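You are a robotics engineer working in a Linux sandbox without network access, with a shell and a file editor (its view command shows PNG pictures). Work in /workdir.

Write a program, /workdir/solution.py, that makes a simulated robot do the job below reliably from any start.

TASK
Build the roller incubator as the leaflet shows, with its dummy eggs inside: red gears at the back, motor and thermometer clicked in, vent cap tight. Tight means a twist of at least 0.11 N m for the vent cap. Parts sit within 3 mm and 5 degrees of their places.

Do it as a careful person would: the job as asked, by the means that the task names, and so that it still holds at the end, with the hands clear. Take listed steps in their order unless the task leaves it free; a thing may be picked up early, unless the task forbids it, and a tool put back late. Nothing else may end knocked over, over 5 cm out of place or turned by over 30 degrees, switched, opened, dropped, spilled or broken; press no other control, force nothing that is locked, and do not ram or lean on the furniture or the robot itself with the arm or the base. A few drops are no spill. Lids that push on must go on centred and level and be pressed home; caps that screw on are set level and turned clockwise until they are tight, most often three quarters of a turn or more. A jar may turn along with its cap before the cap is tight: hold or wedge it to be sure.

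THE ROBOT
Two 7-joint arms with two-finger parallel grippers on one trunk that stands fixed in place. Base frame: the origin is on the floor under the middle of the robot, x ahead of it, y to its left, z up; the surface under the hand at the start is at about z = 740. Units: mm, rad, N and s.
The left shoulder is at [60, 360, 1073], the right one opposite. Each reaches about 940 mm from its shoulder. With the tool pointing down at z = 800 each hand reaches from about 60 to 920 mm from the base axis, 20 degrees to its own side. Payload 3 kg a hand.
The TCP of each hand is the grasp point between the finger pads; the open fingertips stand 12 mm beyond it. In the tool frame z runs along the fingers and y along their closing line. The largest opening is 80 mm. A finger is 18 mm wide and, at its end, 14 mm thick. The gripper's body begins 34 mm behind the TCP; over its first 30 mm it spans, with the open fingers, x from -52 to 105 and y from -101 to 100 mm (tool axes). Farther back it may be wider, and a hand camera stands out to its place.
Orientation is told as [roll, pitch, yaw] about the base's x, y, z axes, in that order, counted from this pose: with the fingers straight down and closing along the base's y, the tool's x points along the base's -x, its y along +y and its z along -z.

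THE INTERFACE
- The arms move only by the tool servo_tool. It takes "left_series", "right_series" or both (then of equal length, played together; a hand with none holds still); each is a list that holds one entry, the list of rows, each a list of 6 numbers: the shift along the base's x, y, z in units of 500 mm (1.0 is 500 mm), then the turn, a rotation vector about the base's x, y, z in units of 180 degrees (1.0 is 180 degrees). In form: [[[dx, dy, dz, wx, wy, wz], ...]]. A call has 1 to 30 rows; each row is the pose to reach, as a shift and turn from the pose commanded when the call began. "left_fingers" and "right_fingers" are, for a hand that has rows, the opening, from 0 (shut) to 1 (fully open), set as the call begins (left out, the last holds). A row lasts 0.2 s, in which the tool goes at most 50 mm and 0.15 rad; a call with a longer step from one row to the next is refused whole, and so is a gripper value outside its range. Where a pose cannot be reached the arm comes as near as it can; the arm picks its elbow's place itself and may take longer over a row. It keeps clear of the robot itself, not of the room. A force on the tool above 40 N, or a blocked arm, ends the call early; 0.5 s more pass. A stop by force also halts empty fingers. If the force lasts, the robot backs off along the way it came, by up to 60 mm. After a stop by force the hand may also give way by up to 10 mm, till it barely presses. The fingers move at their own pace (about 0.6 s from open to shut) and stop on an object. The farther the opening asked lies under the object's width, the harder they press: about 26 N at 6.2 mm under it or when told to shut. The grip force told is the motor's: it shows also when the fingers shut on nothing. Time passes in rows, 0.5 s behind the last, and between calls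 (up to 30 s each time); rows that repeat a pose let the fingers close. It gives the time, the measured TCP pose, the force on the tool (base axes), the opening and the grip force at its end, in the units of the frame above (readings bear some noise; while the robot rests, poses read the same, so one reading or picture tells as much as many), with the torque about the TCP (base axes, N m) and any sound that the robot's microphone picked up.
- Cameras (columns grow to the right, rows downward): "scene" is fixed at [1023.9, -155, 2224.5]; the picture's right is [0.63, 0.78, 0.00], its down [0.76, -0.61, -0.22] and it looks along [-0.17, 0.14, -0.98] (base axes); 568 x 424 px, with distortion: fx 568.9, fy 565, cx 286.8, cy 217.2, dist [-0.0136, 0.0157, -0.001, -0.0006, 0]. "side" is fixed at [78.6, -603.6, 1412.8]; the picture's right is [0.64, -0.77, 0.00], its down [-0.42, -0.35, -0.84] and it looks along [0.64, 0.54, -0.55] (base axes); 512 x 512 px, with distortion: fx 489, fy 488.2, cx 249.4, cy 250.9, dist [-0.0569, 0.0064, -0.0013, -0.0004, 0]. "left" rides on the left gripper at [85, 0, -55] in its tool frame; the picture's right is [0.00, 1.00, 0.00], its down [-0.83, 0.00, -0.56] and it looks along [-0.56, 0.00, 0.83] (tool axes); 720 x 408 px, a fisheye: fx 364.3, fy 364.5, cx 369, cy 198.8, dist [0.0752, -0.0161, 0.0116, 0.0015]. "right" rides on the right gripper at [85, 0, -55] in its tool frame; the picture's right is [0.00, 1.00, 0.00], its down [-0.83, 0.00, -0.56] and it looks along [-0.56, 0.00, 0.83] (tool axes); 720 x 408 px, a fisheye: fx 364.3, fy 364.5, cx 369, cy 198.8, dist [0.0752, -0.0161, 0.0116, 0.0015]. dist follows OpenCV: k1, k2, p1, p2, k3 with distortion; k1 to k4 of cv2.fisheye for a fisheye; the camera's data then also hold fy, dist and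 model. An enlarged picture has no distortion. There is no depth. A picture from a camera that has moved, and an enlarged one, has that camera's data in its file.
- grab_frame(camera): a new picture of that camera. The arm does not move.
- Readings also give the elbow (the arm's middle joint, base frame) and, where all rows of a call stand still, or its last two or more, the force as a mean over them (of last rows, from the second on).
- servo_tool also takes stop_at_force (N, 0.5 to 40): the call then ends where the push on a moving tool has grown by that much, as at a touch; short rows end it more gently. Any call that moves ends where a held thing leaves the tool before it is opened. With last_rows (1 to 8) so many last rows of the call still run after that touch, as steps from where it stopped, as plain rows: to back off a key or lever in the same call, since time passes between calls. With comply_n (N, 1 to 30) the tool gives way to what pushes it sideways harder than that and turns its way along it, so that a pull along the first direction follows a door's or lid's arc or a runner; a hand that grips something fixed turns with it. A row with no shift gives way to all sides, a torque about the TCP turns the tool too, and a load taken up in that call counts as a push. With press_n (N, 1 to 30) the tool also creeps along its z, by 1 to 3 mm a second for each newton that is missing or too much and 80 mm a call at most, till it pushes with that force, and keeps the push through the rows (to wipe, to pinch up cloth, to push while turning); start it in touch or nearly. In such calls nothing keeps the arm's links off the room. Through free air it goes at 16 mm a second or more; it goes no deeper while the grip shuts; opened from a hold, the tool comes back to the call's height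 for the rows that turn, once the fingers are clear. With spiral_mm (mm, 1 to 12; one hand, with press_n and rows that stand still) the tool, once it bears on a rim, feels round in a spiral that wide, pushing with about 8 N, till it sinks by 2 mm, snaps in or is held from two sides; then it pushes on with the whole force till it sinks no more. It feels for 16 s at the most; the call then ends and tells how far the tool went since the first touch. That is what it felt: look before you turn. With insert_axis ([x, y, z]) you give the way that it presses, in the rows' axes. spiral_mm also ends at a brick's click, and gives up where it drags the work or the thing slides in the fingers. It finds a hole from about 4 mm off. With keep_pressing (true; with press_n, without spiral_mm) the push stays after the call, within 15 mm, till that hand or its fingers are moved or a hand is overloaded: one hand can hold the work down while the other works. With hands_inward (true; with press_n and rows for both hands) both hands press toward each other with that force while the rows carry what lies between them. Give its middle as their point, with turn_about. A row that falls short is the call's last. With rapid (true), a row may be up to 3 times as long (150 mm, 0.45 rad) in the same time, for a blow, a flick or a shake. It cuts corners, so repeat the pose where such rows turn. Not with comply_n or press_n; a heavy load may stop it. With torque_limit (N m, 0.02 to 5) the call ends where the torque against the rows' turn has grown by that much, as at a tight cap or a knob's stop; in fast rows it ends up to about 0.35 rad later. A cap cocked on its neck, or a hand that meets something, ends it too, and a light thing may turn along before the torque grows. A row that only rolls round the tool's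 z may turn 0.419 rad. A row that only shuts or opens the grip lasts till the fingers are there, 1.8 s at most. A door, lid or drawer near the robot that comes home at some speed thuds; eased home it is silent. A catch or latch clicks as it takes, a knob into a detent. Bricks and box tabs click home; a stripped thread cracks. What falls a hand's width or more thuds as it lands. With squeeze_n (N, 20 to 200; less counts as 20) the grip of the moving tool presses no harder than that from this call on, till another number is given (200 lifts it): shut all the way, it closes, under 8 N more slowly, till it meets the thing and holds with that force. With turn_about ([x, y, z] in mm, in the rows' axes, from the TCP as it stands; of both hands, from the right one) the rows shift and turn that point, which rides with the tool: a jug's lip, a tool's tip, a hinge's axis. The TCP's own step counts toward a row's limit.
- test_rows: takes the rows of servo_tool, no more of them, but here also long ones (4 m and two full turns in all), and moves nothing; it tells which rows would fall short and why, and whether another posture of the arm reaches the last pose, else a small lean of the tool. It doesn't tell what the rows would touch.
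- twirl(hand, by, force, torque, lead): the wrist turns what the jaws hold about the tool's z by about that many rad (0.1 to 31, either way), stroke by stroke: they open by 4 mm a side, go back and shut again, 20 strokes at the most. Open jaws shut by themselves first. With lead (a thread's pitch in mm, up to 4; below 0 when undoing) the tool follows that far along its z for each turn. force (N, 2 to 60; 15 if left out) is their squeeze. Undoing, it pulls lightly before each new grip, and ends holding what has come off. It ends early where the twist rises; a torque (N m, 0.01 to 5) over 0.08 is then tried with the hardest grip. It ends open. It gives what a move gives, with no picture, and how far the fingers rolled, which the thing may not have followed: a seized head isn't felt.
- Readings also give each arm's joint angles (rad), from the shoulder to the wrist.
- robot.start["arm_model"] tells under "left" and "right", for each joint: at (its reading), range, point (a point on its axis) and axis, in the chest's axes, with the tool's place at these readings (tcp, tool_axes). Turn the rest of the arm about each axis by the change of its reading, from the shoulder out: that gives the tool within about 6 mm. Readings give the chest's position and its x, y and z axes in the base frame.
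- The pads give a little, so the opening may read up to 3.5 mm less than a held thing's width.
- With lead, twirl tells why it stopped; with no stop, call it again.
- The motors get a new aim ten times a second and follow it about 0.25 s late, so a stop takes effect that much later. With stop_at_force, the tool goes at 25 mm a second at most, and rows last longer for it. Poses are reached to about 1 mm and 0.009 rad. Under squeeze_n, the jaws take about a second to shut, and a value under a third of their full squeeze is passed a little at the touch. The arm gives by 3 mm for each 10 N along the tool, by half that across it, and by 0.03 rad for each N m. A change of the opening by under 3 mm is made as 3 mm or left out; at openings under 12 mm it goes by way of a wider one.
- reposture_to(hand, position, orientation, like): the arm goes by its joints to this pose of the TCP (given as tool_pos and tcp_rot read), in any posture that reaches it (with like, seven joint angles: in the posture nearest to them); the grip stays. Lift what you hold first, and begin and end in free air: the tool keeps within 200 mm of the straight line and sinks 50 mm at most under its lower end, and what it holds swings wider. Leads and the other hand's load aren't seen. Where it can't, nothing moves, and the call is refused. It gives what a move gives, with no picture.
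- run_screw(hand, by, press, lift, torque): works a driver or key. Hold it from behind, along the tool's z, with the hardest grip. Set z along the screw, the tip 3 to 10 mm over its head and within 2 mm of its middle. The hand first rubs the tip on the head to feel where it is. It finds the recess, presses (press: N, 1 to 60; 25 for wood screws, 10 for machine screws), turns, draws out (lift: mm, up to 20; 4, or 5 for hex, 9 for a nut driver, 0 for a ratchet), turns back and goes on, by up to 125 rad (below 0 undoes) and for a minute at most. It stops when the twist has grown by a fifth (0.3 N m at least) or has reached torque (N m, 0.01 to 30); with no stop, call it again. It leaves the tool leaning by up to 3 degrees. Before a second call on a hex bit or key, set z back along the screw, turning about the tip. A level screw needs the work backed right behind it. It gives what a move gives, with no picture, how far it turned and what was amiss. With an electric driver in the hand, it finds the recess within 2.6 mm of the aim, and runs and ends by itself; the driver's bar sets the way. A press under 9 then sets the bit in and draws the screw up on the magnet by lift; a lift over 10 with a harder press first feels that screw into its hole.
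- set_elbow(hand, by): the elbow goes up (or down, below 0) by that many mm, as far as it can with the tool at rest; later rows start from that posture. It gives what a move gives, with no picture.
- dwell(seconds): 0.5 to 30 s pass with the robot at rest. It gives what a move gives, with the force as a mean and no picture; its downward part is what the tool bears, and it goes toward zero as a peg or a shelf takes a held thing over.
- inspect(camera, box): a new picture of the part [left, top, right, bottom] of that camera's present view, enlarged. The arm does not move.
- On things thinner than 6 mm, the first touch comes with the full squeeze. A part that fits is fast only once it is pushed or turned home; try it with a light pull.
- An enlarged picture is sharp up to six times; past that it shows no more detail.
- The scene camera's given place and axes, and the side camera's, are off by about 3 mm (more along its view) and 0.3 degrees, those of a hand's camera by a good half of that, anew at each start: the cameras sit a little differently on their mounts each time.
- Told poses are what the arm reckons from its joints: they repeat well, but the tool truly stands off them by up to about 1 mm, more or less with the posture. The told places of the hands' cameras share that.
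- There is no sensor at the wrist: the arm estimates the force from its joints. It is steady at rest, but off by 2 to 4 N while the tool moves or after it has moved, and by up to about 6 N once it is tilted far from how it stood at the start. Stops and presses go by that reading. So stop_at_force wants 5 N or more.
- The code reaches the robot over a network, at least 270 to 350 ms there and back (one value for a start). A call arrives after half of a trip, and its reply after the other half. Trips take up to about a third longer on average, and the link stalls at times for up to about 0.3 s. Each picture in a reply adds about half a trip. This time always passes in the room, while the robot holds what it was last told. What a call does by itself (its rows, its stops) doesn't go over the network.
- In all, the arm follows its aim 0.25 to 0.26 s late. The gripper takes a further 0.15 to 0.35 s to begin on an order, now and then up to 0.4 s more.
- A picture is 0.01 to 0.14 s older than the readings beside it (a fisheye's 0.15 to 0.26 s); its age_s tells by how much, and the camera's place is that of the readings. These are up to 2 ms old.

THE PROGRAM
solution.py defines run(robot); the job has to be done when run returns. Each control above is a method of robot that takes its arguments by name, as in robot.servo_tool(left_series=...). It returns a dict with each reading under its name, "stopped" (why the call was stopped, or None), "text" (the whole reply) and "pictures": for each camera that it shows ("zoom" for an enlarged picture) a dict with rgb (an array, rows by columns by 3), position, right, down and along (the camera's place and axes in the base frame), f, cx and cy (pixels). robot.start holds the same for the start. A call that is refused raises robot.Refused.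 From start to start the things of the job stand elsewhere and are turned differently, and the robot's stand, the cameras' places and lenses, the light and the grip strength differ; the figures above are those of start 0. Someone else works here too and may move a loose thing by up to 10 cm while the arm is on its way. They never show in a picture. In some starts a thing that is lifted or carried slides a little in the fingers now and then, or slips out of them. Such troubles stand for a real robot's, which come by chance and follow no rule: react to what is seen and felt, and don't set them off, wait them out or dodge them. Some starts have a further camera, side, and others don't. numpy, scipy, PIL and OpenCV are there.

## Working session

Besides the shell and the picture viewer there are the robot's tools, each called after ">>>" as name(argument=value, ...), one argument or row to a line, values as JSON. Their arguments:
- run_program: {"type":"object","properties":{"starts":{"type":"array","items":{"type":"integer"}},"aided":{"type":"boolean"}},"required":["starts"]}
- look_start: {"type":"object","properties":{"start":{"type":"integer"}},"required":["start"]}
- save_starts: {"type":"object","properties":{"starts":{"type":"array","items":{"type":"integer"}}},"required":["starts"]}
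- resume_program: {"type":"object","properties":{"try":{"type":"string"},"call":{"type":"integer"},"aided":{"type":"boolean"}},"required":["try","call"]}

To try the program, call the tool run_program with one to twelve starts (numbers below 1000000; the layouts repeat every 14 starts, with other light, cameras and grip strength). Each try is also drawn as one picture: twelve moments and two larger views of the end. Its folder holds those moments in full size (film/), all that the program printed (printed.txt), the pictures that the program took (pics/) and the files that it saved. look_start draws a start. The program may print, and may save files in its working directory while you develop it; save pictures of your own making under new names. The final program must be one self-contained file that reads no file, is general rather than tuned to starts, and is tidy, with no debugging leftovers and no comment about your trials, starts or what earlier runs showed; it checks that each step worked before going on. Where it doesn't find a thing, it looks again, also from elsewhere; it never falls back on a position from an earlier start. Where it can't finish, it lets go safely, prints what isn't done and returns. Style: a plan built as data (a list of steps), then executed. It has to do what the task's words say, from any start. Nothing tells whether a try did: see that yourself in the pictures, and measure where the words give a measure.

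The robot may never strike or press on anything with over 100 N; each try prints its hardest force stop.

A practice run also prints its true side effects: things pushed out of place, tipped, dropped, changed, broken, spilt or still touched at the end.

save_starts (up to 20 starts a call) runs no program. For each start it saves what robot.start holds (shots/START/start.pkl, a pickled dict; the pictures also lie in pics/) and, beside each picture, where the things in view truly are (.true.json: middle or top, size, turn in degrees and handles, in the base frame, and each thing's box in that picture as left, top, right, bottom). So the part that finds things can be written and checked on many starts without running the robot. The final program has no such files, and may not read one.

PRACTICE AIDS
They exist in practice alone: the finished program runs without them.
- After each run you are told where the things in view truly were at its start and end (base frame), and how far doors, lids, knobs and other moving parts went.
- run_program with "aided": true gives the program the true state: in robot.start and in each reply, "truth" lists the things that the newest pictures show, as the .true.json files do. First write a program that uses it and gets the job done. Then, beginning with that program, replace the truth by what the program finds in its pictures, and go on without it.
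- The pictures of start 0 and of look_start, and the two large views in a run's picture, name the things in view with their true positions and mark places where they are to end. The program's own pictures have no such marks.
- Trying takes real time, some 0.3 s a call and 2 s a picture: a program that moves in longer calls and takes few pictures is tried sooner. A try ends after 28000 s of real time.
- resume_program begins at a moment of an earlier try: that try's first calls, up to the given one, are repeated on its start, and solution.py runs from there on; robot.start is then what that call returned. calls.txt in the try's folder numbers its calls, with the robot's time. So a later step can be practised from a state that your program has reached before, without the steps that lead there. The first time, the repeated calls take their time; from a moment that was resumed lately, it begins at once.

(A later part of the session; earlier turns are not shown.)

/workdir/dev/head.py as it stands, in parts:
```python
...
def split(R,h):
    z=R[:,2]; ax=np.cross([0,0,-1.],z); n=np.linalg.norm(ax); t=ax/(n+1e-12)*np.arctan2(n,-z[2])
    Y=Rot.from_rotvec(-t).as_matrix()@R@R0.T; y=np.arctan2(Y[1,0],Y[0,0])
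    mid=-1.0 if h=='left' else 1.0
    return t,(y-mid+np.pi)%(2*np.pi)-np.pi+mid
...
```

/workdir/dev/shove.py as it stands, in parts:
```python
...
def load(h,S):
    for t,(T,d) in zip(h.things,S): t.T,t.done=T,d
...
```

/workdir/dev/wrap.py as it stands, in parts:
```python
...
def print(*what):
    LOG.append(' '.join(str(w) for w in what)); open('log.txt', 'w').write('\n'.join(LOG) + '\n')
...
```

>>> run_program(
  starts=[312,313,314,315,316,317,318,319,320,321,322,323],
  aided=false,
)

```text
start 312: the program ran to its end; ended at 1102 s after 441 calls; force stops 1, the hardest at 40 N; side effects: none; picture: runs/030_start312/film.png
truly, at the start (base frame, mm): water pan middle [646.0, 497.0, 750.0], turned 54.0 degrees; wick pot middle [579.0, -205.0, 763.0], turned 64.0 degrees; egg roller middle [843.0, -163.0, 764.0], turned -86.0 degrees; egg roller middle [846.0, -207.0, 764.0], turned -86.0 degrees; egg roller middle [849.0, -252.0, 764.0], turned -86.0 degrees; egg roller middle [852.0, -295.0, 764.0], turned -86.0 degrees; keeper bar middle [652.0, 80.0, 746.0], turned 91.0 degrees; keeper bar middle [602.0, 53.0, 746.0], turned -95.0 degrees; dummy egg middle [659.0, -201.0, 765.0], turned -74.0 degrees; dummy egg middle [676.0, -259.0, 765.0], turned -74.0 degrees; dummy egg middle [692.0, -316.0, 765.0], turned -74.0 degrees; incubator cover middle [827.0, 371.0, 797.0], turned -95.0 degrees; turning motor middle [770.0, -447.0, 757.0], turned -136.0 degrees; vent cap middle [629.0, 220.0, 747.0], turned 161.0 degrees; stem thermometer middle [673.0, 362.0, 760.0], turned -110.0 degrees; egg cradle middle [676.0, -259.0, 745.0], turned -74.0 degrees
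truly, at the end (base frame, mm): water pan middle [756.0, 72.0, 790.0], turned -90.0 degrees; wick pot middle [719.0, -47.0, 803.0], turned 45.0 degrees; egg roller middle [764.0, 93.0, 818.0], turned -90.0 degrees; egg roller middle [763.0, 5.0, 818.0], turned -90.0 degrees; egg roller middle [762.0, 138.0, 818.0], turned 90.0 degrees; egg roller middle [763.0, 50.0, 818.0], turned -90.0 degrees; keeper bar middle [696.0, 71.0, 831.0], turned -90.0 degrees; keeper bar middle [831.0, 71.0, 831.0], turned -90.0 degrees; dummy egg middle [732.0, 115.0, 839.0], turned 91.0 degrees; dummy egg middle [787.0, 71.0, 840.0], turned 88.0 degrees; dummy egg middle [732.0, 27.0, 839.0], turned -89.0 degrees; incubator cover middle [763.0, 46.0, 837.0], turned -90.0 degrees; turning motor middle [808.0, -47.0, 804.0], turned -90.0 degrees; vent cap middle [763.0, 138.0, 878.0], turned 161.0 degrees; stem thermometer middle [763.0, -46.0, 871.0], turned 7.0 degrees; thermometer stand middle [683.0, 322.0, 756.0], turned -90.0 degrees
The incubator is built.

start 313: the program ran to its end; ended at 911 s after 387 calls; force stops 0; side effects: none; picture: runs/030_start313/film.png
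truly, at the start (base frame, mm): water pan middle [762.0, 543.0, 750.0], turned -99.0 degrees; wick pot middle [664.0, -393.0, 763.0], turned 16.0 degrees; egg roller middle [829.0, -166.0, 764.0], turned -84.0 degrees; egg roller middle [833.0, -210.0, 764.0], turned -84.0 degrees; egg roller middle [838.0, -255.0, 764.0], turned -84.0 degrees; egg roller middle [842.0, -297.0, 764.0], turned -84.0 degrees; keeper bar middle [609.0, 222.0, 746.0], turned 91.0 degrees; keeper bar middle [586.0, 30.0, 746.0], turned 114.0 degrees; dummy egg middle [703.0, -170.0, 765.0], turned -90.0 degrees; dummy egg middle [703.0, -230.0, 765.0], turned -90.0 degrees; dummy egg middle [703.0, -290.0, 765.0], turned -90.0 degrees; incubator cover middle [964.0, 448.0, 797.0], turned 138.0 degrees; turning motor middle [781.0, -450.0, 757.0], turned -5.0 degrees; vent cap middle [676.0, 228.0, 747.0], turned 173.0 degrees; stem thermometer middle [786.0, 270.0, 760.0], turned 33.0 degrees; thermometer stand middle [683.0, 322.0, 756.0], turned -90.0 degrees
truly, at the end (base frame, mm): water pan middle [754.0, 71.0, 790.0], turned -90.0 degrees; wick pot middle [718.0, -47.0, 803.0], turned 12.0 degrees; egg roller middle [763.0, 93.0, 818.0], turned -90.0 degrees; egg roller middle [764.0, 4.0, 818.0], turned -90.0 degrees; egg roller middle [764.0, 138.0, 818.0], turned 90.0 degrees; egg roller middle [764.0, 50.0, 818.0], turned -90.0 degrees; keeper bar middle [832.0, 70.0, 831.0], turned 90.0 degrees; keeper bar middle [696.0, 71.0, 831.0], turned 90.0 degrees; dummy egg middle [733.0, 27.0, 839.0], turned -90.0 degrees; dummy egg middle [733.0, 115.0, 839.0], turned -90.0 degrees; dummy egg middle [788.0, 71.0, 840.0], turned -91.0 degrees; incubator cover middle [763.0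, 46.0, 837.0], turned -90.0 degrees; turning motor middle [808.0, -47.0, 804.0], turned -89.0 degrees; vent cap middle [763.0, 138.0, 878.0], turned -158.0 degrees; stem thermometer middle [762.0, -46.0, 871.0], turned -96.0 degrees; thermometer stand middle [683.0, 322.0, 756.0], turned -90.0 degrees
The incubator is built.

start 314: the program ran to its end; ended at 971 s after 398 calls; force stops 0; side effects: none; picture: runs/030_start314/film.png
truly, at the start (base frame, mm): water pan middle [629.0, 450.0, 750.0], turned -11.0 degrees; wick pot middle [680.0, -405.0, 763.0], turned -42.0 degrees; egg roller middle [837.0, -185.0, 764.0], turned -94.0 degrees; egg roller middle [834.0, -228.0, 764.0], turned -94.0 degrees; egg roller middle [831.0, -274.0, 764.0], turned -94.0 degrees; egg roller middle [828.0, -316.0, 764.0], turned -94.0 degrees; keeper bar middle [893.0, 177.0, 746.0], turned -59.0 degrees; keeper bar middle [620.0, -231.0, 746.0], turned 75.0 degrees; dummy egg middle [698.0, -205.0, 765.0], turned -92.0 degrees; dummy egg middle [696.0, -265.0, 765.0], turned -92.0 degrees; dummy egg middle [693.0, -325.0, 765.0], turned -92.0 degrees; incubator cover middle [933.0, 382.0, 797.0], turned -177.0 degrees; turning motor middle [771.0, -426.0, 757.0], turned 151.0 degrees; vent cap middle [678.0, 214.0, 747.0], turned 169.0 degrees; stem thermometer middle [722.0, 339.0, 760.0], turned -152.0 degrees; thermometer stand middle [683.0, 322.0, 756.0], turned -90.0 degrees
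truly, at the end (base frame, mm): water pan middle [756.0, 72.0, 790.0], turned -90.0 degrees; wick pot middle [719.0, -47.0, 803.0], turned -45.0 degrees; egg roller middle [763.0, 50.0, 818.0], turned -90.0 degrees; egg roller middle [763.0, 4.0, 818.0], turned -90.0 degrees; egg roller middle [764.0, 138.0, 818.0], turned 90.0 degrees; egg roller middle [764.0, 93.0, 818.0], turned -90.0 degrees; keeper bar middle [696.0, 72.0, 831.0], turned -90.0 degrees; keeper bar middle [831.0, 71.0, 831.0], turned 90.0 degrees; dummy egg middle [733.0, 27.0, 839.0], turned -90.0 degrees; dummy egg middle [734.0, 115.0, 839.0], turned 90.0 degrees; dummy egg middle [787.0, 71.0, 840.0], turned 90.0 degrees; incubator cover middle [763.0, 45.0, 837.0], turned -90.0 degrees; turning motor middle [808.0, -47.0, 804.0], turned -90.0 degrees; vent cap middle [763.0, 137.0, 878.0], turned -170.0 degrees; stem thermometer middle [763.0, -47.0, 871.0], turned 76.0 degrees; thermometer stand middle [683.0, 322.0, 756.0], turned -90.0 degrees
The incubator is built.

start 315: the program ran to its end; ended at 854 s after 348 calls; force stops 0; side effects: none; picture: runs/030_start315/film.png
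truly, at the start (base frame, mm): water pan middle [695.0, 492.0, 750.0], turned -59.0 degrees; wick pot middle [645.0, -301.0, 763.0], turned -157.0 degrees; egg roller middle [847.0, -139.0, 764.0], turned -95.0 degrees; egg roller middle [843.0, -183.0, 764.0], turned -95.0 degrees; egg roller middle [839.0, -228.0, 764.0], turned -95.0 degrees; egg roller middle [835.0, -271.0, 764.0], turned -95.0 degrees; keeper bar middle [597.0, 371.0, 746.0], turned -91.0 degrees; keeper bar middle [607.0, -148.0, 746.0], turned -111.0 degrees; dummy egg middle [701.0, -99.0, 765.0], turned -94.0 degrees; dummy egg middle [697.0, -159.0, 765.0], turned -94.0 degrees; dummy egg middle [692.0, -218.0, 765.0], turned -94.0 degrees; incubator cover middle [930.0, 507.0, 797.0], turned 22.0 degrees; turning motor middle [662.0, -382.0, 757.0], turned -135.0 degrees; vent cap middle [614.0, 128.0, 747.0], turned 20.0 degrees; stem thermometer middle [766.0, 348.0, 760.0], turned 89.0 degrees; thermometer stand middle [683.0, 372.0, 756.0], turned -90.0 degrees
truly, at the end (base frame, mm): water pan middle [755.0, 121.0, 790.0], turned -91.0 degrees; wick pot middle [719.0, 3.0, 803.0], turned -159.0 degrees; egg roller middle [763.0, 100.0, 818.0], turned -90.0 degrees; egg roller middle [764.0, 54.0, 818.0], turned -90.0 degrees; egg roller middle [764.0, 188.0, 818.0], turned 90.0 degrees; egg roller middle [764.0, 143.0, 818.0], turned -90.0 degrees; keeper bar middle [832.0, 121.0, 831.0], turned -90.0 degrees; keeper bar middle [695.0, 120.0, 831.0], turned -90.0 degrees; dummy egg middle [734.0, 77.0, 839.0], turned -90.0 degrees; dummy egg middle [788.0, 121.0, 840.0], turned -90.0 degrees; dummy egg middle [734.0, 165.0, 839.0], turned 89.0 degrees; incubator cover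 middle [764.0, 96.0, 837.0], turned -90.0 degrees; turning motor middle [808.0, 3.0, 804.0], turned -90.0 degrees; vent cap middle [764.0, 188.0, 878.0], turned 31.0 degrees; stem thermometer middle [764.0, 4.0, 871.0], turned -154.0 degrees; thermometer stand middle [683.0, 372.0, 756.0], turned -90.0 degrees
The incubator is built.

start 316: the program ran to its end; ended at 1166 s after 469 calls; force stops 0; side effects: none; picture: runs/030_start316/film.png
truly, at the start (base frame, mm): water pan middle [709.0, 533.0, 750.0], turned 180.0 degrees; wick pot middle [733.0, -329.0, 763.0], turned 43.0 degrees; egg roller middle [849.0, -89.0, 764.0], turned -99.0 degrees; egg roller middle [843.0, -133.0, 764.0], turned -99.0 degrees; egg roller middle [836.0, -178.0, 764.0], turned -99.0 degrees; egg roller middle [830.0, -220.0, 764.0], turned -99.0 degrees; keeper bar middle [596.0, 195.0, 746.0], turned -83.0 degrees; keeper bar middle [637.0, 82.0, 746.0], turned 91.0 degrees; dummy egg middle [663.0, -91.0, 765.0], turned -87.0 degrees; dummy egg middle [667.0, -151.0, 765.0], turned -87.0 degrees; dummy egg middle [670.0, -211.0, 765.0], turned -87.0 degrees; incubator cover middle [915.0, 536.0, 797.0], turned -1.0 degrees; turning motor middle [860.0, -358.0, 757.0], turned 132.0 degrees; vent cap middle [740.0, 331.0, 747.0], turned -55.0 degrees; stem thermometer middle [635.0, 373.0, 760.0], turned -40.0 degrees; egg cradle middle [667.0, -151.0, 745.0], turned -87.0 degrees
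truly, at the end (base frame, mm): water pan middle [756.0, 172.0, 790.0], turned 90.0 degrees; wick pot middle [718.0, 54.0, 803.0], turned 98.0 degrees; egg roller middle [763.0, 238.0, 818.0], turned -90.0 degrees; egg roller middle [764.0, 150.0, 818.0], turned -90.0 degrees; egg roller middle [764.0, 192.0, 818.0], turned 90.0 degrees; egg roller middle [764.0, 104.0, 818.0], turned -90.0 degrees; keeper bar middle [695.0, 172.0, 831.0], turned 90.0 degrees; keeper bar middle [832.0, 172.0, 831.0], turned -90.0 degrees; dummy egg middle [788.0, 171.0, 840.0], turned -90.0 degrees; dummy egg middle [733.0, 215.0, 839.0], turned -90.0 degrees; dummy egg middle [732.0, 127.0, 839.0], turned 89.0 degrees; incubator cover middle [763.0, 145.0, 837.0], turned -90.0 degrees; turning motor middle [808.0, 53.0, 804.0], turned 90.0 degrees; vent cap middle [764.0, 237.0, 878.0], turned 6.0 degrees; stem thermometer middle [763.0, 53.0, 871.0], turned -41.0 degrees; thermometer stand middle [683.0, 422.0, 756.0], turned -90.0 degrees
The incubator is built.

start 317: the program ran to its end; ended at 852 s after 358 calls; force stops 0; side effects: none; picture: runs/030_start317/film.png
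truly, at the start (base frame, mm): water pan middle [666.0, 369.0, 750.0], turned 67.0 degrees; wick pot middle [702.0, -491.0, 763.0], turned 100.0 degrees; egg roller middle [834.0, -228.0, 764.0], turned -74.0 degrees; egg roller middle [846.0, -270.0, 764.0], turned -74.0 degrees; egg roller middle [858.0, -314.0, 764.0], turned -74.0 degrees; egg roller middle [869.0, -355.0, 764.0], turned -74.0 degrees; keeper bar middle [588.0, 60.0, 746.0], turned 79.0 degrees; keeper bar middle [646.0, -229.0, 746.0], turned -88.0 degrees; dummy egg middle [703.0, -220.0, 765.0], turned -90.0 degrees; dummy egg middle [703.0, -280.0, 765.0], turned -90.0 degrees; dummy egg middle [703.0, -340.0, 765.0], turned -90.0 degrees; incubator cover middle [836.0, 384.0, 797.0], turned -91.0 degrees; turning motor middle [854.0, -473.0, 757.0], turned 158.0 degrees; vent cap middle [585.0, 238.0, 747.0], turned 72.0 degrees; stem thermometer middle [736.0, 250.0, 760.0], turned -27.0 degrees; egg cradle middle [703.0, -280.0, 745.0], turned -90.0 degrees
truly, at the end (base frame, mm): water pan middle [755.0, 21.0, 790.0], turned 90.0 degrees; wick pot middle [718.0, -96.0, 803.0], turned 111.0 degrees; egg roller middle [764.0, 0.0, 818.0], turned -90.0 degrees; egg roller middle [764.0, -46.0, 818.0], turned -90.0 degrees; egg roller middle [764.0, 88.0, 818.0], turned 90.0 degrees; egg roller middle [764.0, 43.0, 818.0], turned -90.0 degrees; keeper bar middle [831.0, 20.0, 831.0], turned 90.0 degrees; keeper bar middle [695.0, 22.0, 831.0], turned -90.0 degrees; dummy egg middle [733.0, -23.0, 839.0], turned 89.0 degrees; dummy egg middle [733.0, 65.0, 839.0], turned -90.0 degrees; dummy egg middle [789.0, 21.0, 840.0], turned -90.0 degrees; incubator cover middle [763.0, -5.0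, 837.0], turned -90.0 degrees; turning motor middle [808.0, -97.0, 804.0], turned -90.0 degrees; vent cap middle [763.0, 87.0, 878.0], turned 74.0 degrees; stem thermometer middle [763.0, -97.0, 871.0], turned -27.0 degrees; thermometer stand middle [682.0, 253.0, 756.0], turned -88.0 degrees
The incubator is built.

start 318: the program ran to its end; ended at 1077 s after 456 calls; force stops 0; side effects: none; picture: runs/030_start318/film.png
truly, at the start (base frame, mm): water pan middle [646.0, 499.0, 750.0], turned 138.0 degrees; wick pot middle [723.0, -485.0, 763.0], turned -45.0 degrees; egg roller middle [859.0, -155.0, 764.0], turned -103.0 degrees; egg roller middle [849.0, -198.0, 764.0], turned -103.0 degrees; egg roller middle [839.0, -242.0, 764.0], turned -103.0 degrees; egg roller middle [829.0, -284.0, 764.0], turned -103.0 degrees; keeper bar middle [617.0, 157.0, 746.0], turned -104.0 degrees; keeper bar middle [636.0, -66.0, 746.0], turned 126.0 degrees; dummy egg middle [667.0, -184.0, 765.0], turned -85.0 degrees; dummy egg middle [673.0, -244.0, 765.0], turned -85.0 degrees; dummy egg middle [679.0, -303.0, 765.0], turned -85.0 degrees; incubator cover middle [835.0, 379.0, 797.0], turned -82.0 degrees; turning motor middle [854.0, -387.0, 757.0], turned 132.0 degrees; vent cap middle [605.0, 277.0, 747.0], turned -122.0 degrees; stem thermometer middle [580.0, 356.0, 760.0], turned 171.0 degrees; egg cradle middle [673.0, -244.0, 745.0], turned -85.0 degrees
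truly, at the end (base frame, mm): water pan middle [755.0, 71.0, 790.0], turned 90.0 degrees; wick pot middle [719.0, -47.0, 803.0], turned -32.0 degrees; egg roller middle [764.0, 138.0, 818.0], turned -90.0 degrees; egg roller middle [764.0, 50.0, 818.0], turned -90.0 degrees; egg roller middle [764.0, 93.0, 818.0], turned 90.0 degrees; egg roller middle [763.0, 4.0, 818.0], turned -90.0 degrees; keeper bar middle [832.0, 70.0, 831.0], turned -90.0 degrees; keeper bar middle [695.0, 71.0, 831.0], turned -90.0 degrees; dummy egg middle [733.0, 27.0, 839.0], turned -90.0 degrees; dummy egg middle [732.0, 115.0, 839.0], turned 90.0 degrees; dummy egg middle [787.0, 71.0, 840.0], turned 90.0 degrees; incubator cover middle [763.0, 45.0, 837.0], turned -90.0 degrees; turning motor middle [808.0, -47.0, 804.0], turned -90.0 degrees; vent cap middle [764.0, 137.0, 878.0], turned -121.0 degrees; stem thermometer middle [762.0, -47.0, 871.0], turned 44.0 degrees; thermometer stand middle [683.0, 322.0, 756.0], turned -90.0 degrees
Trying again, as the fingers missed the water pan.
Trying again, as the left arm was stopped: stopped in row 4 (left hand): the held thing left the tool; the commanded pose is now the measured one.
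The incubator is built.

start 319: the program ran to its end; ended at 1047 s after 439 calls; force stops 0; side effects: none; picture: runs/030_start319/film.png
truly, at the start (base frame, mm): water pan middle [649.0, 465.0, 750.0], turned 47.0 degrees; wick pot middle [917.0, -483.0, 763.0], turned -52.0 degrees; egg roller middle [836.0, -222.0, 764.0], turned -89.0 degrees; egg roller middle [837.0, -266.0, 764.0], turned -89.0 degrees; egg roller middle [838.0, -311.0, 764.0], turned -89.0 degrees; egg roller middle [839.0, -354.0, 764.0], turned -89.0 degrees; keeper bar middle [623.0, 32.0, 746.0], turned -107.0 degrees; keeper bar middle [577.0, -212.0, 746.0], turned 86.0 degrees; dummy egg middle [684.0, -219.0, 765.0], turned -105.0 degrees; dummy egg middle [668.0, -277.0, 765.0], turned -105.0 degrees; dummy egg middle [653.0, -335.0, 765.0], turned -105.0 degrees; incubator cover middle [834.0, 301.0, 797.0], turned -92.0 degrees; turning motor middle [807.0, -468.0, 757.0], turned -7.0 degrees; vent cap middle [690.0, 157.0, 747.0], turned 66.0 degrees; stem thermometer middle [579.0, 303.0, 760.0], turned 178.0 degrees; thermometer stand middle [683.0, 272.0, 756.0], turned -90.0 degrees
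truly, at the end (base frame, mm): water pan middle [756.0, 21.0, 790.0], turned -90.0 degrees; wick pot middle [718.0, -97.0, 803.0], turned 80.0 degrees; egg roller middle [764.0, 0.0, 818.0], turned -90.0 degrees; egg roller middle [763.0, -46.0, 818.0], turned -90.0 degrees; egg roller middle [764.0, 88.0, 818.0], turned 90.0 degrees; egg roller middle [764.0, 42.0, 818.0], turned -90.0 degrees; keeper bar middle [696.0, 20.0, 831.0], turned -90.0 degrees; keeper bar middle [831.0, 21.0, 831.0], turned 90.0 degrees; dummy egg middle [733.0, -23.0, 839.0], turned -91.0 degrees; dummy egg middle [788.0, 21.0, 840.0], turned 88.0 degrees; dummy egg middle [733.0, 65.0, 839.0], turned -91.0 degrees; incubator cover middle [763.0, -5.0, 837.0], turned -90.0 degrees; turning motor middle [808.0, -97.0, 804.0], turned -90.0 degrees; vent cap middle [763.0, 87.0, 878.0], turned 102.0 degrees; stem thermometer middle [763.0, -97.0, 871.0], turned 12.0 degrees; egg cradle middle [668.0, -277.0, 745.0], turned -105.0 degrees
The incubator is built.

start 320: the program ran to its end; ended at 906 s after 399 calls; force stops 1, the hardest at 40 N; side effects: none; picture: runs/030_start320/film.png
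truly, at the start (base frame, mm): water pan middle [672.0, 513.0, 750.0], turned 38.0 degrees; wick pot middle [708.0, -460.0, 763.0], turned 63.0 degrees; egg roller middle [839.0, -169.0, 764.0], turned -83.0 degrees; egg roller middle [844.0, -212.0, 764.0], turned -83.0 degrees; egg roller middle [850.0, -257.0, 764.0], turned -83.0 degrees; egg roller middle [855.0, -300.0, 764.0], turned -83.0 degrees; keeper bar middle [614.0, 82.0, 746.0], turned -98.0 degrees; keeper bar middle [642.0, -105.0, 746.0], turned 89.0 degrees; dummy egg middle [712.0, -189.0, 765.0], turned -90.0 degrees; dummy egg middle [712.0, -249.0, 765.0], turned -90.0 degrees; dummy egg middle [712.0, -309.0, 765.0], turned -90.0 degrees; incubator cover middle [860.0, 375.0, 797.0], turned -91.0 degrees; turning motor middle [825.0, -509.0, 757.0], turned -152.0 degrees; vent cap middle [657.0, 204.0, 747.0], turned -70.0 degrees; stem thermometer middle [613.0, 419.0, 760.0], turned 78.0 degrees; egg cradle middle [712.0, -249.0, 745.0], turned -90.0 degrees
truly, at the end (base frame, mm): water pan middle [756.0, 72.0, 790.0], turned -90.0 degrees; wick pot middle [718.0, -47.0, 803.0], turned 75.0 degrees; egg roller middle [764.0, 49.0, 818.0], turned -90.0 degrees; egg roller middle [763.0, 5.0, 818.0], turned -90.0 degrees; egg roller middle [764.0, 138.0, 818.0], turned 90.0 degrees; egg roller middle [764.0, 93.0, 818.0], turned -90.0 degrees; keeper bar middle [832.0, 71.0, 831.0], turned -90.0 degrees; keeper bar middle [696.0, 71.0, 831.0], turned 90.0 degrees; dummy egg middle [788.0, 71.0, 840.0], turned -91.0 degrees; dummy egg middle [734.0, 115.0, 839.0], turned -91.0 degrees; dummy egg middle [733.0, 27.0, 839.0], turned -91.0 degrees; incubator cover middle [763.0, 45.0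, 837.0], turned -90.0 degrees; turning motor middle [808.0, -47.0, 804.0], turned -90.0 degrees; vent cap middle [763.0, 137.0, 878.0], turned -179.0 degrees; stem thermometer middle [763.0, -47.0, 871.0], turned 62.0 degrees; thermometer stand middle [683.0, 322.0, 756.0], turned -90.0 degrees
The incubator is built.

start 321: the program ran to its end; ended at 920 s after 383 calls; force stops 0; side effects: none; picture: runs/030_start321/film.png
truly, at the start (base frame, mm): water pan middle [675.0, 448.0, 750.0], turned -37.0 degrees; wick pot middle [853.0, -461.0, 763.0], turned -30.0 degrees; egg roller middle [831.0, -216.0, 764.0], turned -88.0 degrees; egg roller middle [833.0, -260.0, 764.0], turned -88.0 degrees; egg roller middle [835.0, -306.0, 764.0], turned -88.0 degrees; egg roller middle [836.0, -348.0, 764.0], turned -88.0 degrees; keeper bar middle [642.0, 148.0, 746.0], turned -99.0 degrees; keeper bar middle [600.0, -93.0, 746.0], turned -85.0 degrees; dummy egg middle [679.0, -174.0, 765.0], turned -89.0 degrees; dummy egg middle [680.0, -234.0, 765.0], turned -89.0 degrees; dummy egg middle [681.0, -294.0, 765.0], turned -89.0 degrees; incubator cover middle [895.0, 422.0, 797.0], turned -174.0 degrees; turning motor middle [724.0, -463.0, 757.0], turned -53.0 degrees; vent cap middle [596.0, 259.0, 747.0], turned 15.0 degrees; stem thermometer middle [594.0, 293.0, 760.0], turned -84.0 degrees; thermometer stand middle [683.0, 322.0, 756.0], turned -90.0 degrees
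truly, at the end (base frame, mm): water pan middle [755.0, 72.0, 790.0], turned -90.0 degrees; wick pot middle [718.0, -46.0, 803.0], turned 28.0 degrees; egg roller middle [764.0, 4.0, 818.0], turned -90.0 degrees; egg roller middle [764.0, 50.0, 818.0], turned -90.0 degrees; egg roller middle [764.0, 138.0, 818.0], turned 90.0 degrees; egg roller middle [764.0, 93.0, 818.0], turned -90.0 degrees; keeper bar middle [696.0, 71.0, 831.0], turned 90.0 degrees; keeper bar middle [832.0, 72.0, 831.0], turned 90.0 degrees; dummy egg middle [788.0, 71.0, 840.0], turned -90.0 degrees; dummy egg middle [733.0, 115.0, 839.0], turned 90.0 degrees; dummy egg middle [733.0, 27.0, 839.0], turned -91.0 degrees; incubator cover middle [763.0, 45.0, 837.0], turned -90.0 degrees; turning motor middle [808.0, -47.0, 804.0], turned -90.0 degrees; vent cap middle [764.0, 137.0, 878.0], turned 14.0 degrees; stem thermometer middle [762.0, -47.0, 871.0], turned 6.0 degrees; thermometer stand middle [683.0, 322.0, 756.0], turned -90.0 degrees
The incubator is built.

start 322: the program ran to its end; ended at 958 s after 393 calls; force stops 0; side effects: none; picture: runs/030_start322/film.png
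truly, at the start (base frame, mm): water pan middle [612.0, 380.0, 750.0], turned -91.0 degrees; wick pot middle [613.0, -357.0, 763.0], turned 40.0 degrees; egg roller middle [825.0, -163.0, 764.0], turned -85.0 degrees; egg roller middle [828.0, -207.0, 764.0], turned -85.0 degrees; egg roller middle [832.0, -252.0, 764.0], turned -85.0 degrees; egg roller middle [835.0, -294.0, 764.0], turned -85.0 degrees; keeper bar middle [618.0, 40.0, 746.0], turned -81.0 degrees; keeper bar middle [621.0, -165.0, 746.0], turned -98.0 degrees; dummy egg middle [692.0, -206.0, 765.0], turned -87.0 degrees; dummy egg middle [695.0, -266.0, 765.0], turned -87.0 degrees; dummy egg middle [699.0, -326.0, 765.0], turned -87.0 degrees; incubator cover middle [859.0, 351.0, 797.0], turned -86.0 degrees; turning motor middle [884.0, -411.0, 757.0], turned -173.0 degrees; vent cap middle [654.0, 238.0, 747.0], turned -164.0 degrees; stem thermometer middle [711.0, 378.0, 762.0], turned 144.0 degrees; thermometer stand middle [685.0, 358.0, 756.0], turned -99.0 degrees
truly, at the end (base frame, mm): water pan middle [755.0, 72.0, 790.0], turned -90.0 degrees; wick pot middle [719.0, -47.0, 803.0], turned 35.0 degrees; egg roller middle [764.0, 93.0, 818.0], turned -90.0 degrees; egg roller middle [764.0, 4.0, 818.0], turned -90.0 degrees; egg roller middle [763.0, 138.0, 818.0], turned 90.0 degrees; egg roller middle [764.0, 50.0, 818.0], turned -90.0 degrees; keeper bar middle [695.0, 70.0, 831.0], turned -90.0 degrees; keeper bar middle [831.0, 71.0, 831.0], turned -90.0 degrees; dummy egg middle [733.0, 115.0, 839.0], turned 89.0 degrees; dummy egg middle [733.0, 27.0, 839.0], turned -90.0 degrees; dummy egg middle [788.0, 71.0, 840.0], turned 89.0 degrees; incubator cover middle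 [763.0, 45.0, 837.0], turned -90.0 degrees; turning motor middle [808.0, -47.0, 804.0], turned -91.0 degrees; vent cap middle [764.0, 137.0, 878.0], turned -144.0 degrees; stem thermometer middle [762.0, -47.0, 871.0], turned -172.0 degrees; thermometer stand middle [685.0, 358.0, 756.0], turned -99.0 degrees
The incubator is built.

start 323: the program ran to its end; ended at 1005 s after 423 calls; force stops 0; side effects: none; picture: runs/030_start323/film.png
truly, at the start (base frame, mm): water pan middle [613.0, 425.0, 750.0], turned -90.0 degrees; wick pot middle [695.0, -488.0, 763.0], turned 97.0 degrees; egg roller middle [832.0, -149.0, 764.0], turned -75.0 degrees; egg roller middle [843.0, -191.0, 764.0], turned -75.0 degrees; egg roller middle [855.0, -235.0, 764.0], turned -75.0 degrees; egg roller middle [866.0, -276.0, 764.0], turned -75.0 degrees; keeper bar middle [856.0, 306.0, 746.0], turned 1.0 degrees; keeper bar middle [623.0, -65.0, 746.0], turned -86.0 degrees; dummy egg middle [692.0, -153.0, 765.0], turned -88.0 degrees; dummy egg middle [694.0, -213.0, 765.0], turned -88.0 degrees; dummy egg middle [695.0, -273.0, 765.0], turned -88.0 degrees; incubator cover middle [790.0, 451.0, 797.0], turned -180.0 degrees; turning motor middle [722.0, -378.0, 757.0], turned 163.0 degrees; vent cap middle [910.0, 153.0, 747.0], turned -115.0 degrees; stem thermometer middle [585.0, 203.0, 756.0], turned -151.0 degrees; thermometer stand middle [643.0, 249.0, 756.0], turned -106.0 degrees
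truly, at the end (base frame, mm): water pan middle [754.0, 72.0, 790.0], turned -90.0 degrees; wick pot middle [718.0, -46.0, 803.0], turned 107.0 degrees; egg roller middle [763.0, 93.0, 818.0], turned -90.0 degrees; egg roller middle [764.0, 4.0, 818.0], turned -90.0 degrees; egg roller middle [764.0, 138.0, 818.0], turned 90.0 degrees; egg roller middle [764.0, 50.0, 818.0], turned -90.0 degrees; keeper bar middle [695.0, 72.0, 831.0], turned -90.0 degrees; keeper bar middle [831.0, 71.0, 831.0], turned 89.0 degrees; dummy egg middle [733.0, 27.0, 839.0], turned -91.0 degrees; dummy egg middle [733.0, 115.0, 839.0], turned -91.0 degrees; dummy egg middle [787.0, 71.0, 840.0], turned 88.0 degrees; incubator cover middle [763.0, 46.0, 837.0], turned -90.0 degrees; turning motor middle [808.0, -47.0, 804.0], turned -91.0 degrees; vent cap middle [763.0, 138.0, 878.0], turned -142.0 degrees; stem thermometer middle [763.0, -46.0, 871.0], turned -10.0 degrees; thermometer stand middle [643.0, 249.0, 756.0], turned -106.0 degrees
The incubator is built.
```

```bash
cd /workdir; export OMP_NUM_THREADS=1 OPENBLAS_NUM_THREADS=1; python3 dev/gears.py 030; for s in 312 320; do echo "== $s"; awk '{ $1=""; $2=""; $3=""; print}' runs/030_start$s/calls.txt | sort | uniq -c | sort -rn | head -8; cat runs/030_start$s/printed.txt; ls runs/030_start$s/film | tr '\n' ' '; echo; done; echo; grep -h -i "stopped" runs/02[0-8]_*/log.txt | grep -i "force\|40" | grep -v "left the tool\|sank and bears\|torque" | cut -c1-200 | head
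```

```text
== 312
    342    servo_tool
     97    grab_frame
      2    twirl
The incubator is built.
00_0s.png 01_41s.png 02_67s.png 03_156s.png 04_220s.png 05_275s.png 06_352s.png 07_443s.png 08_550s.png 09_729s.png 10_902s.png 11_1102s.png 
== 320
    312    servo_tool
     85    grab_frame
      2    twirl
The incubator is built.
00_0s.png 01_40s.png 02_66s.png 03_143s.png 04_182s.png 05_230s.png 06_286s.png 07_354s.png 08_437s.png 09_605s.png 10_752s.png 11_906s.png 

      #206 servo_tool stopped: stopped in row 2 (right hand): the force on the tool passed its limit at 40 N (the readings are from after the stop) [array([ 479.6,  399.6, 1099.9]), array([694.5,  78.
```

View /tmp/s.png

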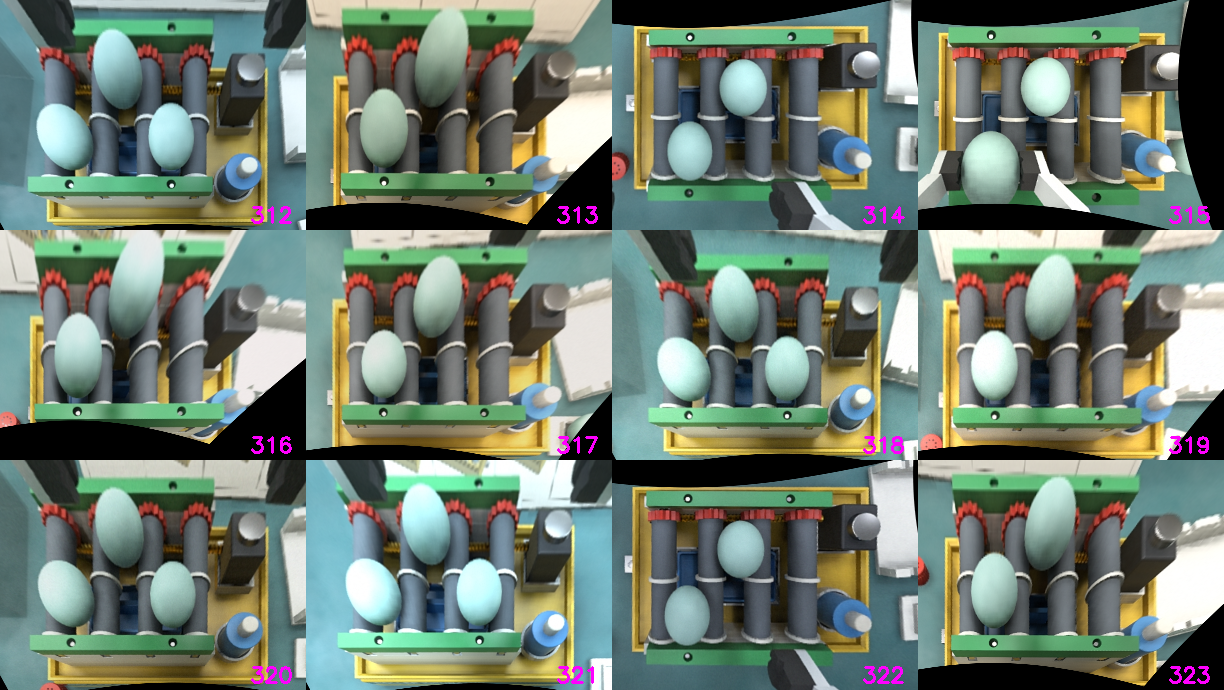

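```bash
cd /workdir; cat > dev/gaps.py <<'E'
import sys,glob,json,numpy as np
for run in sys.argv[1:]:
    C=[l.split() for l in open(f'runs/{run}/calls.txt')]; G=[i for i,c in enumerate(C) if c[3]=='grab_frame']
    F=sorted((f for f in glob.glob(f'runs/{run}/pics/*.json') if '/000_' not in f),key=lambda f:int(f.split('/')[-1].split('_')[0]))[-len(G):]
    print(run)
    for a,b,f in zip(G,G[1:]+[len(C)],F):
        if b-a>6:
            t=[float(c[1]) for c in C[a:b]]; print('  call',C[a][0],'t',t[0],np.round(json.load(open(f))['position']),np.diff(t).round(1).tolist())
E
python3 dev/gaps.py 030_start312 030_start320 030_start313 | cut -c1-170; cmp solution.py solution_029.py && cmp solution.py runs/030_start323/solution.py && echo unchanged
```

```text
030_start312
  call 27 t 116.5 [696.  80. 927.] [2.3, 1.5, 1.6, 2.8, 1.0, 1.6, 1.5, 1.6]
  call 40 t 155.9 [523.  82. 889.] [1.9, 1.4, 1.6, 2.3, 1.0, 1.6, 1.4, 1.6]
  call 88 t 295.6 [634. -48. 893.] [1.5, 2.7, 1.2, 1.6, 1.4, 1.4]
  call 107 t 335.4 [755. 164. 871.] [1.5, 2.4, 1.4, 1.6, 1.4, 1.8]
  call 129 t 388.1 [ 807. -158.  836.] [1.6, 2.8, 6.4, 1.4, 1.6, 1.4, 1.4, 6.5, 1.4]
  call 148 t 428.8 [652.   6. 889.] [1.5, 2.5, 6.0, 1.4, 1.6, 1.4, 1.8]
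  call 167 t 467.0 [651.  49. 889.] [1.6, 2.9, 1.8, 1.6, 1.4, 1.6]
  call 185 t 499.5 [652.  94. 892.] [1.6, 2.9, 1.9, 1.7, 1.4, 1.8]
  call 202 t 535.7 [ 548. -430.  830.] [1.4, 1.6, 1.4, 1.6, 1.4, 1.4]
  call 221 t 572.7 [788. 138. 934.] [1.6, 2.4, 11.7, 1.9, 1.7, 1.4, 1.6]
  call 243 t 633.0 [647. 502. 869.] [1.5, 1.6, 1.6, 1.6, 1.5, 1.6]
  call 261 t 664.2 [831.  26. 961.] [1.6, 2.7, 1.4, 1.6, 1.4, 1.8]
  call 278 t 695.9 [653. 489. 859.] [1.4, 1.7, 1.4, 1.6, 1.4, 1.8]
  call 297 t 734.1 [695. 117. 961.] [1.6, 2.5, 1.5, 1.6, 1.4, 1.6]
  call 318 t 777.2 [832.  72. 959.] [1.5, 2.2, 1.9, 1.6, 1.4, 1.4]
  call 338 t 821.4 [793. 115. 951.] [1.5, 2.1, 1.6, 1.6, 1.4, 1.2]
  call 357 t 857.6 [644.  27. 916.] [1.6, 2.0, 1.4, 1.6, 1.4, 1.4]
  call 376 t 895.0 [678.  46. 973.] [1.5, 2.7, 1.2, 1.6, 1.5, 1.5]
  call 395 t 931.6 [597. 549. 785.] [1.4, 1.6, 1.5, 1.6, 1.4, 1.9]
  call 414 t 968.7 [660. -46. 924.] [1.4, 2.6, 3.8, 1.2, 1.6, 1.4, 1.4, 4.2]
  call 431 t 1000.7 [683. 160. 971.] [1.5, 1.9, 43.6, 39.7, 1.4, 1.7, 1.4, 1.6, 5.4, 2.4]
030_start320
  call 25 t 105.0 [530.  82. 889.] [2.2, 1.4, 1.7, 3.4, 1.0, 1.6, 1.4, 1.6]
  call 46 t 145.2 [634. -48. 894.] [1.6, 2.6, 1.4, 1.6, 1.4, 1.6]
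  call 65 t 182.5 [755. 155. 884.] [1.5, 2.2, 1.2, 1.6, 1.4, 1.8]
  call 85 t 224.9 [ 690. -476.  854.] [1.4, 1.7, 1.6, 1.6, 1.4, 1.4]
  call 104 t 260.3 [ 809. -159.  845.] [1.6, 2.7, 6.3, 6.0, 7.0, 2.3, 1.6, 1.4, 1.4, 1.6, 1.3, 2.6, 1.0, 1.6, 1.4, 1.6, 6.3, 1.2]
  call 132 t 325.1 [652.   5. 889.] [1.5, 2.6, 1.2, 1.7, 1.3, 1.8]
  call 150 t 356.1 [636.  48. 906.] [1.5, 2.8, 1.4, 1.6, 1.4, 1.8]
  call 168 t 388.6 [635.  92. 893.] [1.5, 2.8, 1.4, 1.6, 1.4, 1.8]
  call 186 t 428.7 [ 677. -360.  835.] [1.4, 1.6, 1.4, 1.6, 1.4, 1.4]
  call 206 t 468.6 [629. 136. 876.] [1.6, 2.6, 1.4, 1.6, 1.4, 1.6]
  call 224 t 500.2 [831.  86. 967.] [1.7, 2.4, 1.2, 1.6, 1.4, 1.8]
  call 244 t 538.1 [695. -28. 892.] [1.6, 2.4, 1.8, 1.6, 1.4, 1.8]
  call 262 t 570.8 [690.  70. 893.] [1.5, 2.0, 1.4, 1.6, 1.4, 1.4]
  call 280 t 603.0 [636. 115. 894.] [1.6, 2.2, 1.8, 1.6, 1.4, 1.4]
  call 298 t 635.0 [644.  26. 916.] [1.5, 2.2, 1.4, 1.6, 1.4, 1.4]
  call 317 t 670.3 [670.  45. 956.] [1.5, 2.6, 2.0, 1.6, 1.4, 1.9]
  call 334 t 701.4 [598. 549. 784.] [1.4, 1.5, 1.4, 1.6, 1.4, 1.6]
  call 353 t 737.9 [660. -46. 923.] [1.4, 2.8, 9.5, 1.2, 1.6, 1.4, 1.5, 5.8, 1.8]
  call 371 t 779.9 [595. 423. 855.] [1.4, 1.6, 1.3, 1.7, 1.3, 1.4]
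  call 389 t 809.3 [681. 159. 970.] [1.4, 2.2, 42.5, 37.2, 1.2, 1.6, 1.4, 1.6, 5.4, 2.4]
030_start313
  call 25 t 98.7 [799. 459. 938.] [1.9, 1.4, 1.7, 2.9, 1.1, 1.6, 1.5, 1.6]
  call 46 t 140.3 [635. -46. 894.] [1.6, 2.7, 1.9, 1.7, 1.5, 1.4]
  call 64 t 176.0 [663.  72. 871.] [1.6, 2.8, 1.5, 1.7, 1.5, 1.5]
  call 83 t 215.3 [ 781. -541.  843.] [1.5, 1.6, 1.9, 1.7, 1.6, 1.4]
  call 101 t 248.3 [ 809. -158.  845.] [1.6, 2.0, 10.3, 1.5, 1.6, 1.5, 1.5, 6.5, 1.3]
  call 120 t 293.0 [652.   5. 889.] [1.7, 2.9, 1.5, 1.6, 1.5, 1.9]
  call 138 t 327.3 [653.  49. 891.] [1.6, 2.9, 1.8, 1.7, 1.5, 1.8]
  call 155 t 358.8 [628.  92. 893.] [1.6, 2.7, 1.5, 1.6, 1.5, 1.7]
  call 173 t 400.0 [ 590. -232.  835.] [1.4, 1.8, 1.4, 1.7, 1.5, 1.6]
  call 193 t 443.5 [689. 138. 910.] [1.7, 2.7, 1.4, 1.8, 1.4, 1.7]
  call 212 t 478.8 [831.  25. 961.] [1.7, 2.6, 1.6, 1.6, 1.6, 1.9]
  call 230 t 514.3 [696. 214. 893.] [1.7, 2.6, 1.9, 1.6, 1.5, 2.0]
  call 249 t 554.0 [691.  71. 894.] [1.7, 2.3, 1.7, 1.7, 1.5, 1.5]
  call 267 t 588.5 [636. 116. 893.] [1.6, 2.1, 1.7, 1.6, 1.5, 1.5]
  call 284 t 617.9 [649. -22. 892.] [1.6, 2.1, 1.5, 1.7, 1.5, 1.4]
  call 303 t 654.8 [767. 468. 967.] [1.5, 1.6, 1.4, 1.7, 1.5, 2.0]
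  call 321 t 688.8 [671.  45. 956.] [1.5, 2.8, 1.3, 1.7, 1.5, 1.9]
  call 341 t 732.4 [661. 566. 785.] [1.5, 1.6, 1.6, 1.6, 1.5, 1.7]
  call 360 t 770.2 [660. -46. 924.] [1.6, 3.3, 8.3, 1.5, 1.7, 1.5, 1.5, 4.8]
  call 377 t 809.7 [683. 160. 972.] [1.5, 2.2, 43.4, 39.3, 1.4, 1.8, 1.4, 1.7, 5.5, 2.5]
unchanged
```

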